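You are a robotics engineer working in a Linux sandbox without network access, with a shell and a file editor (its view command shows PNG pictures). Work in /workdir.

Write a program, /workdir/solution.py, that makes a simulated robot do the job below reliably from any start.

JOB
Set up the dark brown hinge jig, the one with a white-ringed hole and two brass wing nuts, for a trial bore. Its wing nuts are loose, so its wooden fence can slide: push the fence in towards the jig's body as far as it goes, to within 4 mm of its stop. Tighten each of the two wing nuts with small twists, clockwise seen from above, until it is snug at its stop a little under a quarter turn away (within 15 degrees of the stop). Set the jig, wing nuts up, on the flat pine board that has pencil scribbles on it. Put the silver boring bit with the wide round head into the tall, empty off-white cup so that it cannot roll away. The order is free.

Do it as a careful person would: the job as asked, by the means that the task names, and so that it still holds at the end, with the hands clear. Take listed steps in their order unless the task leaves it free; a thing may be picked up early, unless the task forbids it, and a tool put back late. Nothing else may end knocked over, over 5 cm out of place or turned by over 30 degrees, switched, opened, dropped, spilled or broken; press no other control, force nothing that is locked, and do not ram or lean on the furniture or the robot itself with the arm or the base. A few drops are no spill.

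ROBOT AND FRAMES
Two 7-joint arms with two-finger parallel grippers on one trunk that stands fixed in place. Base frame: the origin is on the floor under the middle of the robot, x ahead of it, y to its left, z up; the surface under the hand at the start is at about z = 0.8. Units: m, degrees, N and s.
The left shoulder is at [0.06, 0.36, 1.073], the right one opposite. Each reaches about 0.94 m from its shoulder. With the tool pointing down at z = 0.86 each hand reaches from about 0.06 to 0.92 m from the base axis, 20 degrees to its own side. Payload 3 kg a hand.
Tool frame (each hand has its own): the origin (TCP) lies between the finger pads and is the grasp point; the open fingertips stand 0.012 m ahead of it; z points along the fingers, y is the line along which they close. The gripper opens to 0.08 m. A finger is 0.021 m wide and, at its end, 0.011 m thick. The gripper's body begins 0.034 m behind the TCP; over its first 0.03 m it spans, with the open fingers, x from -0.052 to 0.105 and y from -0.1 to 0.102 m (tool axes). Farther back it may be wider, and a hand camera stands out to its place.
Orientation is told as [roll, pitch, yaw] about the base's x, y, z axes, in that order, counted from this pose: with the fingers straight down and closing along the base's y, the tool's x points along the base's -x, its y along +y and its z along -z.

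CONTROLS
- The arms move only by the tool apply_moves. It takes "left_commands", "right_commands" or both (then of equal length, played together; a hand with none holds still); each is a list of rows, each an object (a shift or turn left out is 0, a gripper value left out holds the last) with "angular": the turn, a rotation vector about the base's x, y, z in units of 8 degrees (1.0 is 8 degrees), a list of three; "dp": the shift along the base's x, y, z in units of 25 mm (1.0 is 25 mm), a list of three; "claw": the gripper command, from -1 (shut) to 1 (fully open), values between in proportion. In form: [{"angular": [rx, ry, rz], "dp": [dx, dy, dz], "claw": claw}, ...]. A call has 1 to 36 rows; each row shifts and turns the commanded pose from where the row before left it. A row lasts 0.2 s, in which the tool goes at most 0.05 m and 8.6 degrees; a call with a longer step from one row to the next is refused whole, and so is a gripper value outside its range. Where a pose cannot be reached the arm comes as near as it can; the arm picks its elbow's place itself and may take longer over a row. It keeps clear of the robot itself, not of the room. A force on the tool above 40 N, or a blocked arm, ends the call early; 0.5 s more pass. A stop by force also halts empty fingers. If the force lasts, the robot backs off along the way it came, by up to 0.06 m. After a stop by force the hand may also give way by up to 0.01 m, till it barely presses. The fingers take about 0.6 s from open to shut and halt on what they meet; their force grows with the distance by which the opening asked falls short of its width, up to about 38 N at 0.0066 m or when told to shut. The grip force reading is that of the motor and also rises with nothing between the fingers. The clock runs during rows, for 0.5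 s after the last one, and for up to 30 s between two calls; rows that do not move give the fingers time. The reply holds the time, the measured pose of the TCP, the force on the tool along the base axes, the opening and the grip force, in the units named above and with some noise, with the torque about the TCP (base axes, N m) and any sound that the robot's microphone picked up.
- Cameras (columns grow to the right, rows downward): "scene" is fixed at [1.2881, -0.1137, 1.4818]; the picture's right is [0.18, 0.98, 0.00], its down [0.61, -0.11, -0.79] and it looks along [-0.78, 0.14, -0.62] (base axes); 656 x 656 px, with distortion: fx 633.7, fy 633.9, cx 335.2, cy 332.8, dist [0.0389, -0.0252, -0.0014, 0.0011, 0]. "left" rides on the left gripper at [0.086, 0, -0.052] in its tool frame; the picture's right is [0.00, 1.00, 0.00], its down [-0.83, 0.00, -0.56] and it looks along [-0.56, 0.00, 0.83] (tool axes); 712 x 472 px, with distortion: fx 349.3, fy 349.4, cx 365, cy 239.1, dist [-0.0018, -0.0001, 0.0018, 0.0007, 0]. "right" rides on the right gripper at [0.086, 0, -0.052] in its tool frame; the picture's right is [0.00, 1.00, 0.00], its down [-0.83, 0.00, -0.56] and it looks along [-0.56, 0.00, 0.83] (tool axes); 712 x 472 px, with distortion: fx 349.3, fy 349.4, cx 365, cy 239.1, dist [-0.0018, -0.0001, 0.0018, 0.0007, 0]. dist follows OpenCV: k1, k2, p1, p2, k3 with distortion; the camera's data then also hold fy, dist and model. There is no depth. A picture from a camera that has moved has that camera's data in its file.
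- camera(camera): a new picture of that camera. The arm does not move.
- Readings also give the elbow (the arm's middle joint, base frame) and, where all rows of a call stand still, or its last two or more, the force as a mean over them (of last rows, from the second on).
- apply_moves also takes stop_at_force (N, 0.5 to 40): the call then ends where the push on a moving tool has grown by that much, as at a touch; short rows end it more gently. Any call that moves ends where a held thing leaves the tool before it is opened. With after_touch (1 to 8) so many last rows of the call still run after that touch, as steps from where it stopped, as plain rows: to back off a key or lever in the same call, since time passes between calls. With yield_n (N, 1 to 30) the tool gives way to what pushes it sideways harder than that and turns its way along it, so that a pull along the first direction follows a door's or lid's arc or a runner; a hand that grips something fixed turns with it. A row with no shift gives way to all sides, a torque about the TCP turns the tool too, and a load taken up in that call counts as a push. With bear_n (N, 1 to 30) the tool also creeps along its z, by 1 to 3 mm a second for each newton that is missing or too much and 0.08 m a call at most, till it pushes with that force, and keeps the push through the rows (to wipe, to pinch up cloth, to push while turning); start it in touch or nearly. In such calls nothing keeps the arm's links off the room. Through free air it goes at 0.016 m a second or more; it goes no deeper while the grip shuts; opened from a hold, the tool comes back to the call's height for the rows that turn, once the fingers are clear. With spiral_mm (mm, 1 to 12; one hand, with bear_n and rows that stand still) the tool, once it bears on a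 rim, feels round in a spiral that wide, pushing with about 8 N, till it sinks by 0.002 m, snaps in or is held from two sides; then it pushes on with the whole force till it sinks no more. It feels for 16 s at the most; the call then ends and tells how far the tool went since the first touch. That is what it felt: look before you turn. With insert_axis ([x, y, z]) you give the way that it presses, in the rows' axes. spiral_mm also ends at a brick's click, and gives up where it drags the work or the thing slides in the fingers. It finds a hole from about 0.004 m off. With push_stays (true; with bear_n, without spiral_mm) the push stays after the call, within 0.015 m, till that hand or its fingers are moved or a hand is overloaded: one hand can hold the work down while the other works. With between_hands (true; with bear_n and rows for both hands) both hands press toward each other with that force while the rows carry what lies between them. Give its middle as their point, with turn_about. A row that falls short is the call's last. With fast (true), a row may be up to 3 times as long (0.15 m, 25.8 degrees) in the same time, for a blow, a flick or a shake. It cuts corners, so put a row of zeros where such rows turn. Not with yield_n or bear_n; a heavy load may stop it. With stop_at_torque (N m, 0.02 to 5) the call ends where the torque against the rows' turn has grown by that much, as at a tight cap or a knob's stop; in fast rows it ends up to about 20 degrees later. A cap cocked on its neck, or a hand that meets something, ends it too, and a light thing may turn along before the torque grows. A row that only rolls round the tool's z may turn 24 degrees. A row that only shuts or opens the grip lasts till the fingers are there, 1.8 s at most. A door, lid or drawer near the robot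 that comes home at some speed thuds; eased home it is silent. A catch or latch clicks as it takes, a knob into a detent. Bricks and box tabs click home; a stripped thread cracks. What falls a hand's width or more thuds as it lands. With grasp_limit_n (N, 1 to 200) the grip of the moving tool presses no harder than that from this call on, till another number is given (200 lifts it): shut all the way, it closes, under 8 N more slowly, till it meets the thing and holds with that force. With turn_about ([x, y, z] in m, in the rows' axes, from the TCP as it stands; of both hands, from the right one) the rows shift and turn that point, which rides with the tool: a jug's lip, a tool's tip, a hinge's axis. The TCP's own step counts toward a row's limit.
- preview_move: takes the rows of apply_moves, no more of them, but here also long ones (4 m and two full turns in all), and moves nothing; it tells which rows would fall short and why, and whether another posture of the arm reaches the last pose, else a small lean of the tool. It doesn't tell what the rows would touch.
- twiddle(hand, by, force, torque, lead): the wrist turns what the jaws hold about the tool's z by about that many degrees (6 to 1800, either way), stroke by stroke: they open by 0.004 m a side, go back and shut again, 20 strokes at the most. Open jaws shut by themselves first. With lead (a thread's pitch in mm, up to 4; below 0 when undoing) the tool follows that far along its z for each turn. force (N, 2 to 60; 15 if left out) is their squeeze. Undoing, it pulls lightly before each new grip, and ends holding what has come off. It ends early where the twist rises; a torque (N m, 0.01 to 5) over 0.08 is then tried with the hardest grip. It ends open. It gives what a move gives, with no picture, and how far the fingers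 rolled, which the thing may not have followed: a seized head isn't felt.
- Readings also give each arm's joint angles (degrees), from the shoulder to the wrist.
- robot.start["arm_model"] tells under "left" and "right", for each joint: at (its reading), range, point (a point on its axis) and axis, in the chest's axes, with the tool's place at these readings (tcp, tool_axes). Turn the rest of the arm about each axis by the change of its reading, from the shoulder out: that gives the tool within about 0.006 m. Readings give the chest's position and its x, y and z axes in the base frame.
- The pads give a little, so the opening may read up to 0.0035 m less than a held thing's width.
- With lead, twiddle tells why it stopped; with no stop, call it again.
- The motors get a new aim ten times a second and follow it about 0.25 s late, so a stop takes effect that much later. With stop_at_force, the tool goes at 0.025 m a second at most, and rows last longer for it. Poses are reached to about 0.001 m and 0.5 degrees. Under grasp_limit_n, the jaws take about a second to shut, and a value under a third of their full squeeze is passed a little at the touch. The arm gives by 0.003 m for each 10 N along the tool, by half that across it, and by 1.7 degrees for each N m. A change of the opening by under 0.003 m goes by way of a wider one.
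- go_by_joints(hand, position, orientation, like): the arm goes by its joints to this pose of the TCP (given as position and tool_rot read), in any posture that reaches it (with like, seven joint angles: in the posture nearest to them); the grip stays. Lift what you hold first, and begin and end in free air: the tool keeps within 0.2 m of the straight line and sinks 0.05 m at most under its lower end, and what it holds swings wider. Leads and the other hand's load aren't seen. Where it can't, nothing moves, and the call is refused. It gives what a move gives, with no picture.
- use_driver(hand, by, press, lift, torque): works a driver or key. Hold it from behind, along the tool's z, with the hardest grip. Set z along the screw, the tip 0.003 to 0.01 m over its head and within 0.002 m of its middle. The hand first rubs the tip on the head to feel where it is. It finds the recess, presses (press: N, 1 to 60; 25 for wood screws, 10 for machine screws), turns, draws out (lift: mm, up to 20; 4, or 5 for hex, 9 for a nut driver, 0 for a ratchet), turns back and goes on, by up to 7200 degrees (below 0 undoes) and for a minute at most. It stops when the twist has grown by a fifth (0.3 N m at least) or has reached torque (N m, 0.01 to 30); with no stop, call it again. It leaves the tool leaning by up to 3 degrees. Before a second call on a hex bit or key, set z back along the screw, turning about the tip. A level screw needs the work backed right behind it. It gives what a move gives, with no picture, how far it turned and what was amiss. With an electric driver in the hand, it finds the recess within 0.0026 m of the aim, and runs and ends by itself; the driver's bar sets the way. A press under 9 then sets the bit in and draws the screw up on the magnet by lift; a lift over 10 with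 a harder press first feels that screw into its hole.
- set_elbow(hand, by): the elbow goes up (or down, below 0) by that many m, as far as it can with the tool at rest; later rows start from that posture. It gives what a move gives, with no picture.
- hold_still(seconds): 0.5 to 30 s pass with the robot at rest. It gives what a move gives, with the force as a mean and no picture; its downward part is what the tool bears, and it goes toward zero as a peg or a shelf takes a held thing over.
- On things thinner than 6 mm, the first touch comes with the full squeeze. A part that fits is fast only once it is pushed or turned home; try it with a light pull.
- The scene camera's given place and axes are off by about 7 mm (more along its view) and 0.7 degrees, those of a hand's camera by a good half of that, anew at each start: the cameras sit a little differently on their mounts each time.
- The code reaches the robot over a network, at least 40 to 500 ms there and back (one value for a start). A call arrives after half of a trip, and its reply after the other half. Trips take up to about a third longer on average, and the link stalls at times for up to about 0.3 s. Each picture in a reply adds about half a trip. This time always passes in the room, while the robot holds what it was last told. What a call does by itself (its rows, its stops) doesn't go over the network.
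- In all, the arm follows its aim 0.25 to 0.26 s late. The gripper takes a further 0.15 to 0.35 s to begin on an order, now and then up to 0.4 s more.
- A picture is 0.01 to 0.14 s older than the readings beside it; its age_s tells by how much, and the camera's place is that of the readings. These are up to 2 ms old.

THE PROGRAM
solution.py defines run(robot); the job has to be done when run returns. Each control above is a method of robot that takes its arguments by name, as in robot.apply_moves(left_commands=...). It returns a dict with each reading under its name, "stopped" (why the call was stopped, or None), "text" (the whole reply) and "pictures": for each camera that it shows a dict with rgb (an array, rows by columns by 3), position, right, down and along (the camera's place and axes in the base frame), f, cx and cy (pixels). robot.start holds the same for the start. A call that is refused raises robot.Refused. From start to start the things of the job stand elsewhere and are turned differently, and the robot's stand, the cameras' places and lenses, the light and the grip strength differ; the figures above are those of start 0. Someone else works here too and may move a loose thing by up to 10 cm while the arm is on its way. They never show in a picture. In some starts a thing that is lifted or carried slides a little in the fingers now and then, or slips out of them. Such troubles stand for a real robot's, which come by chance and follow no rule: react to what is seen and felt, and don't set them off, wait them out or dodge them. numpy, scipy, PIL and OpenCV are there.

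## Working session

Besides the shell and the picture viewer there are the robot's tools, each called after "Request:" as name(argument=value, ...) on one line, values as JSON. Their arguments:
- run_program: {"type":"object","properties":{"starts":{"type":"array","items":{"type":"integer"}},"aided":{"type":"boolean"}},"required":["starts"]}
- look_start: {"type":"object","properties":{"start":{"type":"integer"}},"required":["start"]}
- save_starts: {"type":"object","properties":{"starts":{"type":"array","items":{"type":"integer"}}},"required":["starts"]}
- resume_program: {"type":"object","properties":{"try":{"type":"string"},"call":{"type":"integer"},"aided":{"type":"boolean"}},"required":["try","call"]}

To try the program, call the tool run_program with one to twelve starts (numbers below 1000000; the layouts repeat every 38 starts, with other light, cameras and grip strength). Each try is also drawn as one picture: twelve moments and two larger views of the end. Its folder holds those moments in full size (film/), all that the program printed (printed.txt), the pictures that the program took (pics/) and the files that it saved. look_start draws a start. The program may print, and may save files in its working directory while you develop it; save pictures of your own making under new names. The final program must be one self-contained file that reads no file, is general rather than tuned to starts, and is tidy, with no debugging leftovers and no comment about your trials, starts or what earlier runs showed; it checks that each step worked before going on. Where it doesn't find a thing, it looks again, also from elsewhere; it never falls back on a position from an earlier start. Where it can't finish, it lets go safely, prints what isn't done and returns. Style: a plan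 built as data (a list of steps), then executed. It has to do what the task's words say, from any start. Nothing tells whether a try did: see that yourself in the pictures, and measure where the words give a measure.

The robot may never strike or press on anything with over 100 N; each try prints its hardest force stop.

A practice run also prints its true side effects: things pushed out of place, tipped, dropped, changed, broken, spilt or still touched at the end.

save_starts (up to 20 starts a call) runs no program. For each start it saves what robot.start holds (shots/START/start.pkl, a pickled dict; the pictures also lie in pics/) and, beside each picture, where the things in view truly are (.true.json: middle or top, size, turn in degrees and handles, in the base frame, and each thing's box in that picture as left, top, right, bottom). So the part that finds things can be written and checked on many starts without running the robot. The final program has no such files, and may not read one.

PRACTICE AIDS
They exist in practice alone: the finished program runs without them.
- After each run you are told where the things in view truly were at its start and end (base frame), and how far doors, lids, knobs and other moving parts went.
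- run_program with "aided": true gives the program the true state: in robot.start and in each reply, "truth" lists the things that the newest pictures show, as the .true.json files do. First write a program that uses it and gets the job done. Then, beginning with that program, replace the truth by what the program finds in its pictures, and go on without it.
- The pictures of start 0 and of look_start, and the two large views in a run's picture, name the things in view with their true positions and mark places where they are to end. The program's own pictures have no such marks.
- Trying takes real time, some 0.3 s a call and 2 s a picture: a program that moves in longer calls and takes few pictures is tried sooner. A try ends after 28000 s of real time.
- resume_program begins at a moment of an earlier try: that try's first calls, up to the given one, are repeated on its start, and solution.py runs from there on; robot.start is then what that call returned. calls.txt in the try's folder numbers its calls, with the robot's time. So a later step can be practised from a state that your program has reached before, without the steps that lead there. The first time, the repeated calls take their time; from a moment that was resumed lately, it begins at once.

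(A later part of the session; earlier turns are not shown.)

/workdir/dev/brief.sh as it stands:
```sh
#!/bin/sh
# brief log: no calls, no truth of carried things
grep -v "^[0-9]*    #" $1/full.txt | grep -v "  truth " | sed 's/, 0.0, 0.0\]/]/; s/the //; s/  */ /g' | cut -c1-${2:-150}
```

Request:
run_program(starts=[191,196,200,205], aided=true)

```text
start 191: the program ran to its end; ended at 1242 s after 468 calls; force stops 0; side effects: none; picture: runs/038_start191/film.png
truly, at the start (base frame, m): jig fence middle [0.784, 0.172, 0.813], slid to 0.02 (shut 0.0, open 0.02); jig right wing cam middle [0.708, 0.174, 0.833], turned to 80.0 degrees (shut 0.0, open 80.0); jig left wing cam middle [0.772, 0.097, 0.833], turned to 80.0 degrees (shut 0.0, open 80.0); hinge boring jig middle [0.725, 0.123, 0.812], turned 129.0 degrees; pencil-marked pine board middle [0.49, 0.054, 0.809], turned 112.0 degrees; hinge cup bit middle [0.258, -0.237, 0.818], turned -9.0 degrees; mixing cup middle [0.391, 0.337, 0.845], turned 44.0 degrees; left long clamp screw handle middle [0.651, -0.118, 0.852], turned to 0.0 degrees (shut -3888.0, open 216.0); left long clamp clutch tab middle [0.689, -0.083, 0.853], turned to -0.0 degrees (shut 0.0, open 9.0); left long clamp sliding jaw middle [0.704, -0.066, 0.853], slid to 0.8765 (shut 0.068, open 1.0); left long clamp swivel pad middle [0.758, -0.124, 0.852], slid to 0.0 (shut -0.027, open 0.002); corner block middle [0.834, -0.134, 0.838], turned -90.0 degrees; steel nail middle [0.565, 0.31, 0.846], slid to 0.0 (shut -0.012, open 0.02); copper nail middle [0.565, 0.44, 0.846], slid to 0.0 (shut -0.012, open 0.02); pine block with nails middle [0.565, 0.37, 0.819], turned -90.0 degrees; sander switch middle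 [0.705, 0.409, 0.857], slid to 0.0 (shut 0.0, open 0.016)
truly, at the end (base frame, m): jig fence middle [0.784, 0.172, 0.813], slid to 0.02 (shut 0.0, open 0.02); jig right wing cam middle [0.708, 0.174, 0.833], turned to 80.0 degrees (shut 0.0, open 80.0); jig left wing cam middle [0.772, 0.097, 0.833], turned to 80.0 degrees (shut 0.0, open 80.0); hinge boring jig middle [0.725, 0.123, 0.812], turned 129.0 degrees; pencil-marked pine board middle [0.49, 0.054, 0.809], turned 112.0 degrees; hinge cup bit middle [0.436, 0.355, 0.81], turned 121.0 degrees; mixing cup middle [0.39, 0.338, 0.845], turned 46.0 degrees; left long clamp swivel pad middle [0.758, -0.124, 0.852], slid to 0.0 (shut -0.027, open 0.002); corner block middle [0.834, -0.134, 0.838], turned -90.0 degrees; left long clamp sliding jaw middle [0.704, -0.066, 0.853], slid to 0.8765 (shut 0.068, open 1.0); left long clamp clutch tab middle [0.689, -0.083, 0.853], turned to -0.0 degrees (shut 0.0, open 9.0); left long clamp screw handle middle [0.651, -0.118, 0.852], turned to 0.0 degrees (shut -3888.0, open 216.0); near cross clamp middle [0.799, -0.575, 0.837], turned -90.0 degrees; wood chip middle [0.953, 0.043, 0.802], turned -90.0 degrees; right long clamp swivel pad middle [0.762, -0.435, 0.852], slid to -0.0 (shut -0.021, open 0.008); corner block middle [0.834, -0.422, 0.838], turned 0.0 degrees
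truly, parts that move: jig fence slides from 0 (shut) to 20 (open) mm: 20 at the start, 20 to 20 on the way, 20 at the end; jig right wing cam turns from 0 (shut) to 80 (open) degrees: 80 at the start, 80 to 80 on the way, 80 at the end; jig left wing cam turns from 0 (shut) to 80 (open) degrees: 80 at the start, 80 to 80 on the way, 80 at the end; left long clamp screw handle turns from -3888 (shut) to 216 (open) degrees: 0 at the start, 0 to 0 on the way, 0 at the end; left long clamp clutch tab turns from 0 (shut) to 9 (open) degrees: -0 at the start, -0 to -0 on the way, -0 at the end; left long clamp sliding jaw slides from 68 (shut) to 1000 (open) mm: 876.5 at the start, 876.5 to 876.5 on the way, 876.5 at the end; left long clamp swivel pad slides from -27 (shut) to 2 (open) mm: 0 at the start, 0 to 0 on the way, 0 at the end; steel nail slides from -12 (shut) to 20 (open) mm: 0 at the start, 0 to 0 on the way, 0 at the end
Setback: the left hand was stopped on its way.
Setback: the left hand was stopped on its way.
Setback: the boring bit is nowhere to be seen.
False
1242 real 1728 cpu 520

start 196: the program ran to its end; ended at 819 s after 296 calls; force stops 0; side effects: none; picture: runs/038_start196/film.png
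truly, at the start (base frame, m): jig fence middle [0.65, -0.181, 0.813], slid to 0.02 (shut 0.0, open 0.02); jig right wing cam middle [0.619, -0.251, 0.833], turned to 80.0 degrees (shut 0.0, open 80.0); jig left wing cam middle [0.715, -0.221, 0.833], turned to 80.0 degrees (shut 0.0, open 80.0); hinge boring jig middle [0.673, -0.254, 0.812], turned -162.0 degrees; pencil-marked pine board middle [0.438, 0.047, 0.809], turned -83.0 degrees; hinge cup bit middle [0.497, -0.361, 0.818], turned -104.0 degrees; mixing cup middle [0.313, 0.205, 0.845], turned 169.0 degrees; steel nail middle [0.615, 0.06, 0.846], slid to 0.0 (shut -0.012, open 0.02); copper nail middle [0.615, 0.19, 0.846], slid to 0.0 (shut -0.012, open 0.02); left long clamp screw handle middle [0.701, -0.368, 0.852], turned to 0.0 degrees (shut -3888.0, open 216.0); pine block with nails middle [0.615, 0.12, 0.819], turned -90.0 degrees; left long clamp clutch tab middle [0.739, -0.333, 0.853], turned to -0.0 degrees (shut 0.0, open 9.0); sander switch middle [0.755, 0.159, 0.857], slid to 0.0 (shut 0.0, open 0.016); left long clamp sliding jaw middle [0.753, -0.316, 0.853], slid to 0.8765 (shut 0.068, open 1.0); cordless palm sander middle [0.79, 0.166, 0.855], turned -90.0 degrees; battery pack middle [0.79, 0.233, 0.866], turned -90.0 degrees
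truly, at the end (base frame, m): jig fence middle [0.65, -0.181, 0.813], slid to 0.02 (shut 0.0, open 0.02); jig right wing cam middle [0.619, -0.251, 0.833], turned to 80.0 degrees (shut 0.0, open 80.0); jig left wing cam middle [0.715, -0.221, 0.833], turned to 80.0 degrees (shut 0.0, open 80.0); hinge boring jig middle [0.673, -0.254, 0.812], turned -162.0 degrees; pencil-marked pine board middle [0.438, 0.047, 0.809], turned -83.0 degrees; hinge cup bit middle [0.312, 0.2, 0.844], turned -101.0 degrees; mixing cup middle [0.313, 0.205, 0.845], turned 169.0 degrees; copper nail middle [0.615, 0.19, 0.846], slid to 0.0 (shut -0.012, open 0.02); steel nail middle [0.615, 0.06, 0.846], slid to 0.0 (shut -0.012, open 0.02); pine block with nails middle [0.615, 0.12, 0.819], turned -90.0 degrees; pine scrap middle [0.61, 0.35, 0.809], turned -120.0 degrees
truly, parts that move: jig fence slides from 0 (shut) to 20 (open) mm: 20 at the start, 20 to 20 on the way, 20 at the end; jig right wing cam turns from 0 (shut) to 80 (open) degrees: 80 at the start, 80 to 80 on the way, 80 at the end; jig left wing cam turns from 0 (shut) to 80 (open) degrees: 80 at the start, 80 to 80 on the way, 80 at the end; steel nail slides from -12 (shut) to 20 (open) mm: 0 at the start, 0 to 0 on the way, 0 at the end; copper nail slides from -12 (shut) to 20 (open) mm: 0 at the start, 0 to 0 on the way, 0 at the end; left long clamp screw handle turns from -3888 (shut) to 216 (open) degrees: 0 at the start, 0 to 0 on the way, 0 at the end; left long clamp clutch tab turns from 0 (shut) to 9 (open) degrees: -0 at the start, -0 to -0 on the way, -0 at the end; sander switch slides from 0 (shut) to 16 (open) mm: 0 at the start, 0 to 0 on the way, 0 at the end
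Setback: the fingers are 0 mm apart, so they do not hold the boring bit.
True
819 real 1131 cpu 316

start 200: the program ran to its end; ended at 1783 s after 811 calls; force stops 0; side effects: none; picture: runs/038_start200/film.png
truly, at the start (base frame, m): jig fence middle [0.925, 0.184, 0.813], slid to 0.02 (shut 0.0, open 0.02); jig right wing cam middle [0.958, 0.252, 0.833], turned to 80.0 degrees (shut 0.0, open 80.0); jig left wing cam middle [0.862, 0.225, 0.833], turned to 80.0 degrees (shut 0.0, open 80.0); hinge boring jig middle [0.905, 0.257, 0.812], turned 16.0 degrees; pencil-marked pine board middle [0.394, 0.153, 0.809], turned -158.0 degrees; hinge cup bit middle [0.389, -0.039, 0.818], turned -177.0 degrees; mixing cup middle [0.444, 0.329, 0.845], turned 39.0 degrees; steel nail middle [0.565, 0.41, 0.846], slid to 0.0 (shut -0.012, open 0.02); copper nail middle [0.565, 0.54, 0.846], slid to 0.0 (shut -0.012, open 0.02); pine block with nails middle [0.565, 0.47, 0.819], turned -90.0 degrees; sander switch middle [0.705, 0.509, 0.857], slid to 0.0 (shut 0.0, open 0.016); left long clamp screw handle middle [0.651, -0.018, 0.852], turned to 0.0 degrees (shut -3888.0, open 216.0); cordless palm sander middle [0.74, 0.516, 0.855], turned -90.0 degrees; battery pack middle [0.74, 0.583, 0.866], turned -90.0 degrees; left long clamp clutch tab middle [0.689, 0.017, 0.853], turned to -0.0 degrees (shut 0.0, open 9.0); sander pad middle [0.74, 0.5, 0.808], turned to 0.0 degrees (shut 0.0, open 360.0)
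truly, at the end (base frame, m): jig fence middle [0.925, 0.184, 0.813], slid to 0.02 (shut 0.0, open 0.02); jig right wing cam middle [0.958, 0.252, 0.833], turned to 80.0 degrees (shut 0.0, open 80.0); jig left wing cam middle [0.862, 0.225, 0.833], turned to 80.0 degrees (shut 0.0, open 80.0); hinge boring jig middle [0.905, 0.257, 0.812], turned 16.0 degrees; pencil-marked pine board middle [0.394, 0.153, 0.809], turned -158.0 degrees; hinge cup bit middle [0.57, -0.39, 0.817], turned 40.0 degrees; mixing cup middle [0.444, 0.329, 0.845], turned 39.0 degrees; corner block middle [0.834, -0.034, 0.838], turned -90.0 degrees; left long clamp swivel pad middle [0.758, -0.024, 0.852], slid to 0.0 (shut -0.027, open 0.002); left long clamp sliding jaw middle [0.704, 0.034, 0.853], slid to 0.8765 (shut 0.068, open 1.0); left long clamp clutch tab middle [0.689, 0.017, 0.853], turned to -0.0 degrees (shut 0.0, open 9.0); left long clamp screw handle middle [0.651, -0.018, 0.852], turned to 0.0 degrees (shut -3888.0, open 216.0); wood chip middle [0.953, 0.143, 0.802], turned -90.0 degrees; near cross clamp middle [0.799, -0.475, 0.837], turned -90.0 degrees; framed cabinet door panel middle [1.161, -0.178, 0.843], turned -90.0 degrees; battery pack middle [0.524, -0.656, 0.826], turned -90.0 degrees
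truly, parts that move: jig fence slides from 0 (shut) to 20 (open) mm: 20 at the start, 20 to 20 on the way, 20 at the end; jig right wing cam turns from 0 (shut) to 80 (open) degrees: 80 at the start, 80 to 80 on the way, 80 at the end; jig left wing cam turns from 0 (shut) to 80 (open) degrees: 80 at the start, 80 to 80 on the way, 80 at the end; steel nail slides from -12 (shut) to 20 (open) mm: 0 at the start, 0 to 0 on the way, 0 at the end; copper nail slides from -12 (shut) to 20 (open) mm: 0 at the start, 0 to 0 on the way, 0 at the end; sander switch slides from 0 (shut) to 16 (open) mm: 0 at the start, 0 to 0 on the way, 0 at the end; left long clamp screw handle turns from -3888 (shut) to 216 (open) degrees: 0 at the start, 0 to 0 on the way, 0 at the end; left long clamp clutch tab turns from 0 (shut) to 9 (open) degrees: -0 at the start, -0 to -0 on the way, -0 at the end
Setback: the right arm refused a move (it found no way there; nothing moved).
Setback: the right arm refused a move (it found no way there; nothing moved).
Setback: the right arm refused a move (it found no way there; nothing moved).
Setback: the boring bit slipped out of the right hand.
Setback: the right hand was stopped on its way.
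Setback: the boring bit is nowhere to be seen.
Setback: the boring bit is nowhere to be seen.
Setback: the boring bit is nowhere to be seen.
Setback: no hand reaches the boring bit.
Setback: no hand reaches the boring bit.
Setback: no hand reaches the boring bit.
Setback: no hand reaches the boring bit.
Setback: no hand reaches the boring bit.
Setback: no hand reaches the boring bit.
Setback: no hand reaches the boring bit.
Setback: no hand reaches the boring bit.
Setback: no hand reaches the boring bit.
Setback: no hand reaches the boring bit.
Setback: no hand reaches the boring bit.
Setback: no hand reaches the boring bit.
Setback: no hand reaches the boring bit.
Setback: no hand reaches the boring bit.
False
1783 real 2530 cpu 777

start 205: the program ran to its end; ended at 954 s after 339 calls; force stops 2, the hardest at 52 N; side effects: none; picture: runs/038_start205/film.png
truly, at the start (base frame, m): jig fence middle [0.875, 0.204, 0.813], slid to 0.02 (shut 0.0, open 0.02); jig right wing cam middle [0.845, 0.134, 0.833], turned to 80.0 degrees (shut 0.0, open 80.0); jig left wing cam middle [0.94, 0.164, 0.833], turned to 80.0 degrees (shut 0.0, open 80.0); hinge boring jig middle [0.898, 0.131, 0.812], turned -163.0 degrees; pencil-marked pine board middle [0.456, -0.005, 0.809], turned -168.0 degrees; hinge cup bit middle [0.292, -0.161, 0.818], turned 74.0 degrees; mixing cup middle [0.315, 0.399, 0.845], turned -147.0 degrees; steel nail middle [0.565, 0.31, 0.846], slid to 0.0 (shut -0.012, open 0.02); copper nail middle [0.565, 0.44, 0.846], slid to 0.0 (shut -0.012, open 0.02); pine block with nails middle [0.565, 0.37, 0.819], turned -90.0 degrees; sander switch middle [0.705, 0.409, 0.857], slid to 0.0 (shut 0.0, open 0.016); left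 long clamp screw handle middle [0.651, -0.118, 0.852], turned to 0.0 degrees (shut -3888.0, open 216.0); cordless palm sander middle [0.74, 0.416, 0.855], turned -90.0 degrees; battery pack middle [0.74, 0.483, 0.866], turned -90.0 degrees; left long clamp clutch tab middle [0.689, -0.083, 0.853], turned to -0.0 degrees (shut 0.0, open 9.0); left long clamp sliding jaw middle [0.704, -0.066, 0.853], slid to 0.8765 (shut 0.068, open 1.0)
truly, at the end (base frame, m): jig fence middle [0.875, 0.204, 0.813], slid to 0.02 (shut 0.0, open 0.02); jig right wing cam middle [0.845, 0.134, 0.833], turned to 80.0 degrees (shut 0.0, open 80.0); jig left wing cam middle [0.94, 0.164, 0.833], turned to 80.0 degrees (shut 0.0, open 80.0); hinge boring jig middle [0.898, 0.131, 0.812], turned -163.0 degrees; pencil-marked pine board middle [0.456, -0.005, 0.809], turned -168.0 degrees; hinge cup bit middle [0.324, 0.404, 0.844], turned 22.0 degrees; mixing cup middle [0.315, 0.399, 0.845], turned -147.0 degrees; steel nail middle [0.565, 0.31, 0.846], slid to 0.0 (shut -0.012, open 0.02); copper nail middle [0.565, 0.44, 0.846], slid to 0.0 (shut -0.012, open 0.02); pine block with nails middle [0.565, 0.37, 0.819], turned -90.0 degrees; battery pack middle [0.524, -0.756, 0.826], turned -90.0 degrees; sander switch middle [0.705, 0.409, 0.857], slid to 0.0 (shut 0.0, open 0.016); pine scrap middle [0.56, 0.6, 0.809], turned -120.0 degrees; pine scrap middle [0.59, -0.63, 0.809], turned -20.0 degrees; driver trigger middle [0.624, -0.772, 0.826], slid to -0.0 (shut 0.0, open 0.008); cordless palm sander middle [0.74, 0.416, 0.855], turned -90.0 degrees
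truly, parts that move: jig fence slides from 0 (shut) to 20 (open) mm: 20 at the start, 20 to 20 on the way, 20 at the end; jig right wing cam turns from 0 (shut) to 80 (open) degrees: 80 at the start, 80 to 80 on the way, 80 at the end; jig left wing cam turns from 0 (shut) to 80 (open) degrees: 80 at the start, 80 to 80 on the way, 80 at the end; steel nail slides from -12 (shut) to 20 (open) mm: 0 at the start, 0 to 0 on the way, 0 at the end; copper nail slides from -12 (shut) to 20 (open) mm: 0 at the start, 0 to 0 on the way, 0 at the end; sander switch slides from 0 (shut) to 16 (open) mm: 0 at the start, 0 to 0 on the way, 0 at the end; left long clamp screw handle turns from -3888 (shut) to 216 (open) degrees: 0 at the start, 0 to 0 on the way, 0 at the end; left long clamp clutch tab turns from 0 (shut) to 9 (open) degrees: -0 at the start, -0 to -0 on the way, -0 at the end
Setback: the boring bit slipped out of the left hand.
Setback: the right arm refused a move (it found no way there; nothing moved).
Setback: the right arm refused a move (it found no way there; nothing moved).
Setback: the right arm refused a move (it found no way there; nothing moved).
Setback: the fingers are 0 mm apart, so they do not hold the bit's shank.
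Setback: the left arm refused a move (it found no way there; nothing moved).
Setback: the left arm refused a move (it found no way there; nothing moved).
True
953 real 1285 cpu 342
```

```bash
cd /workdir; cat > dev/drops.sh <<'E'
#!/bin/sh
sh /workdir/dev/brief.sh $1 190 | grep -v "ACTION\|see tall\|see scrib" | sed "s/{'name': 'hinge cup bit', 'centre'://; s/'size.*'yaw'://; s/'foot_top_z'://; s/'tilt': /t/; s/boring //; s/, /,/g; s/ first .*//" | cut -c1-100
E
for r in 191 205; do sh dev/drops.sh runs/038_start$r; echo; done
```

```text
123 see bit 0.34 [0.232,-0.234,0.816,351.704,9.0,0.0] err [ 1.4 -1.2 -0. ] 0.7
123 choose bit [0,60] of (2,78) 3.16
154 TROUBLE left hand was stopped on its way
177 see bit 0.33 [0.277,-0.289,0.816,3.983,9.0,0.0] err [0.6 1. 7. ] 3.0
204 see bit 0.34 [0.277,-0.29,0.816,4.762,9.0,0.0] err [0.7 0.2 7. ] 3.8
204 choose bit [0,12] of (2,78) 2.83
252 choose a bare spot [15] of (300,) 1.04
288 see bit 0.32 [0.426,-0.279,0.816,0.117,9.0,0.0] err [ 1.2 -0.4 7. ] 4.1
288 choose bit [0,0] of (2,78) 0.28
350 DROPPED  [0.494,0.409,0.81], 96.0,t110, [0.778,0.841]}
361 see bit 0.39 [0.498,0.382,0.816,86.352,6.895,0.0] err [ 1.2 0.7 22.2] -9.6
361 choose bit [0,72] of (2,78) 8.68
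397 choose a bare spot [9] of (300,) 1.34
429 see bit 0.37 [0.395,0.557,0.817,-149.733,6.336,0.0] err [-0.7 -0.4 23. ] -8.7
429 choose bit [0,0] of (2,78) 0.22
487 DROPPED  [0.462,0.132,0.829], -150.0,t110, [0.797,0.86]}
497 see bit 0.32 [0.483,0.145,0.836,-158.523,2.07,0.0] err [-3. -0.9 22.7] -8.5
497 choose bit [0,0] of (2,78) 0.25
548 DROPPED  [0.499,0.304,0.83], 49.0,t114, [0.792,0.868]}
558 see bit 0.36 [0.484,0.284,0.82,39.538,-26.528,0.0] err [ 2.7 0.9 12.3] -9.5
558 choose bit [0,67] of (2,72) 8.71
593 choose a bare spot [4] of (300,) 1.69
629 see bit 0.34 [0.437,0.466,0.816,122.563,9.0,0.0] err [ 1.3 0.1 22. ] -8.4
629 choose bit [0,7] of (2,78) 2.16
683 DROPPED  [0.533,0.084,0.819], -120.0,t139, [0.793,0.845]}
694 see bit 0.31 [0.546,0.107,0.819,-126.196,-10.295,0.0] err [-0.8 -0.3 9.7] -6.2
694 choose bit [0,4] of (2,78) 2.12
748 DROPPED  [0.436,0.355,0.81], 121.0,t110, [0.778,0.841]}
758 see bit 0.27 [0.45,0.331,0.816,129.488,9.0,0.0] err [-0.2 -0.9 22. ] 8.5
782 see bit 0.34 [0.45,0.33,0.816,129.449,9.0,0.0] err [ 0. -1.2 22. ] 8.4
782 choose bit [0,77] of (2,78) 56.61
813 TROUBLE left hand was stopped on its way
827 see bit 
924 see bit 
952 see bit 
1051 see bit 
1080 see bit 
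1186 see bit 
1215 see bit 
1242 see bit 
1242 TROUBLE bit is nowhere to be seen
1242 real 1728 cpu 520

128 see bit 0.29 [0.285,-0.187,0.816,73.308,9.0,0.0] err [ 0.9 0.3 -0. ] -0.7
128 choose bit [0,0] of (2,78) 1.86
184 DROPPED  [0.467,0.335,0.84], -126.0,t100, [0.794,0.887]}
197 see bit 0.42 [0.47,0.339,0.812,-0.545,-90.0,0.0] err [-12.7 -17.9 2.5] 125.5
197 choose bit [0,1] of (2,12) 1.86
236 TROUBLE bit slipped out of the left hand
252 see bit 0.29 [0.491,0.255,0.812,3.106,-90.0,0.0] err [-21.5 -3.9 2.5] 174.1
252 choose bit [1,1] of (2,12) 1.54
313 DROPPED  [0.4,-0.02,0.859], -106.0,t100, [0.813,0.906]}
326 see bit 0.24 [0.402,-0.014,0.832,-0.261,-90.0,0.0] err [ -5.5 -20.3 2.5] 105.7
326 choose bit [1,6] of (2,12) 0.89
367 TROUBLE right arm refused a move (it found no way there; nothing moved)
372 TROUBLE right arm refused a move (it found no way there; nothing moved)
372 choose a bare spot [13] of (300,) 0.19
402 see bit 0.32 [0.522,-0.28,0.812,-0.158,-90.0,0.0] err [ 6.9 21.3 2.5] -75.2
402 choose bit [1,1] of (2,12) 0.98
440 TROUBLE right arm refused a move (it found no way there; nothing moved)
442 TROUBLE right arm refused a move (it found no way there; nothing moved)
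442 choose a bare spot [14] of (300,) 0.59
475 see bit 0.13 [0.481,-0.4,0.812,0.679,-90.0,0.0] err [16.3 15.1 2.5] -44.3
475 choose bit [1,11] of (2,12) 1.01
510 TROUBLE right arm refused a move (it found no way there; nothing moved)
512 TROUBLE right arm refused a move (it found no way there; nothing moved)
512 choose a bare spot [7] of (300,) 0.19
542 see bit 0.20 [0.52,-0.28,0.812,0.885,-90.0,0.0] err [ 7. 20.8 2.5] -73.1
542 choose bit [1,0] of (2,12) 1.00
598 DROPPED  [0.485,-0.122,0.81], -83.0,t110, [0.778,0.841]}
608 see bit 0.26 [0.484,-0.094,0.816,285.406,9.0,0.0] err [ 2.6 0.7 22. ] 8.4
608 choose bit [0,2] of (2,78) 1.79
666 DROPPED  [0.489,0.25,0.807], -65.0,t151, [0.771,0.842]}
679 see bit 0.31 [0.479,0.274,0.816,297.835,9.0,0.0] err [ 1.9 -0.8 29. ] 2.8
679 choose bit [0,75] of (2,78) 4.70
717 choose a bare spot [13] of (300,) 1.42
749 see bit 0.29 [0.359,0.154,0.816,270.331,9.0,0.0] err [ 0.2 -1.1 29. ] 4.3
749 choose bit [0,0] of (2,78) 0.68
783 choose a place to hand bit over [49] of (78,) 0.47
805 TROUBLE fingers are 0 mm apart,so they do not hold the bit's shank
805 choose a bare spot [5] of (300,) 1.95
815 TROUBLE left arm refused a move (it found no way there; nothing moved)
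815 TROUBLE left arm refused a move (it found no way there; nothing moved)
815 choose a bare spot [1] of (300,) 1.89
819 TROUBLE left arm refused a move (it found no way there; nothing moved)
819 TROUBLE left arm refused a move (it found no way there; nothing moved)
842 see bit 0.15 [0.441,0.078,0.812,-1.029,-90.0,0.0] err [-13.4 -17.2 2.5] 127.0
865 see bit 0.26 [0.441,0.077,0.812,-2.471,-90.0,0.0] err [-13.5 -17.4 2.5] 125.5
865 choose bit [1,2] of (2,12) 1.10
914 choose tall cup [37] of (60,) 0.57
922 glance tall cup 0.46 moved 1.1 err [ 1.2 0.5 -0. ] 0.0
953 real 1285 cpu 342
```

```bash
cd /workdir && sh dev/drops.sh runs/038_start200 | head -42; grep -n "force" runs/038_start205/full.txt | grep -v "force on the tool chang" | grep stopped | cut -c1-200
```

```text
121 see bit 0.25 [0.416,-0.038,0.816,183.251,9.0,0.0] err [-0.6 -0.4 -0. ] 0.3
121 choose bit [1,0] of (2,78) 0.16
153 TROUBLE right arm refused a move (it found no way there; nothing moved)
157 TROUBLE right arm refused a move (it found no way there; nothing moved)
157 choose a bare spot [7] of (300,) 0.20
189 see bit 0.32 [0.462,-0.318,0.816,354.183,9.0,0.0] err [-0.5 -1.2 7. ] -3.8
189 choose bit [1,6] of (2,78) 0.45
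228 TROUBLE right arm refused a move (it found no way there; nothing moved)
230 TROUBLE right arm refused a move (it found no way there; nothing moved)
230 choose a bare spot [10] of (300,) 0.58
264 see bit 0.32 [0.504,-0.201,0.816,-0.156,9.0,0.0] err [-0.8 -0.8 7. ] -3.2
264 choose bit [1,0] of (2,78) 0.15
308 TROUBLE right arm refused a move (it found no way there; nothing moved)
310 TROUBLE right arm refused a move (it found no way there; nothing moved)
310 choose a bare spot [0] of (300,) 0.33
314 TROUBLE bit slipped out of the right hand
329 see bit 0.24 [0.549,-0.408,0.816,45.268,9.0,0.0] err [-0.1 -0.7 7. ] 5.3
357 see bit 0.22 [0.549,-0.408,0.816,44.484,6.818,0.0] err [-0.4 -0.5 6.8] 4.5
357 choose bit [1,72] of (2,78) 10.31
388 TROUBLE right hand was stopped on its way
402 see bit 
503 see bit 
538 see bit 
638 see bit 
672 see bit 
762 see bit 
762 TROUBLE bit is nowhere to be seen
784 see bit 
884 see bit 
983 see bit 
1084 see bit 
1109 see bit 
1109 TROUBLE bit is nowhere to be seen
1140 see bit 
1240 see bit 
1341 see bit 
1371 see bit 
1467 see bit 
1467 TROUBLE bit is nowhere to be seen
1491 see bit 
1583 see bit 
1674 see bit 
271:815    #285 apply l 4  [0.4544, 0.1341, 0.9829] [-2.9, -51.1, -94.1] F [-0.2, 4.9, -1.2] o 0.0088 stopped in row 4 (right hand): the force on the tool passed its limit  
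278:819    #289 apply l 4  [0.4527, 0.1354, 1.0073] [-6.8, -50.7, -90.6] F [-2.6, 4.3, -2.0] o 0.0088 stopped in row 4 (right hand): the force on the tool passed its limit  
```

```bash
cd /workdir; ls; wc -l src/*; cat build.sh; ls dev; ls runs | tail -20
```

```text
build.sh
dev
full.txt
pics
runs
shots
solution.py
src
start0
  112 src/a_head.py
  220 src/b_arm.py
  184 src/c_pic.py
  280 src/d_things.py
   97 src/e_relief.py
  185 src/f_bench.py
  434 src/g_actions.py
   51 src/h_plan.py
 1563 total
#!/bin/sh
cd /workdir
cat src/[a-h]_*.py > solution.py
[ "$1" = dev ] && cat dev/tail.py >> solution.py
python3 -c "import solution" && wc -l solution.py
arm0.py
bars.py
brief.sh
cal1.py
cam.py
cover.py
data.py
drops.sh
exp_drop.py
find.py
hm1.py
kin.py
last_exp_solution.py
layouts.py
lib.py
look1.py
m0.png
m1.png
m2.png
m3.png
mont.py
pic.py
prop.py
prop2.py
regress.py
relief.py
relief2.py
sets.py
show.py
src_036
sub.py
summ.py
t10.py
t11.py
t12.py
t13.py
t14.py
t2.py
t3.py
t4.py
t5.py
t6.py
t7.py
t8.py
t9.py
t_find.py
tail.py
trouble.sh
v.png
v2.png
x1.py
x2.py
x3.py
x4.py
x5.py
x6.py
x7.py
xlib.py
033_start167
034_start157
034_start160
034_start167
035_start173
035_start177
035_start178
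035_start179
035_start180
035_start182
036_start184
036_start185
036_start186
036_start188
036_start189
037_start188
038_start191
038_start196
038_start200
038_start205
```

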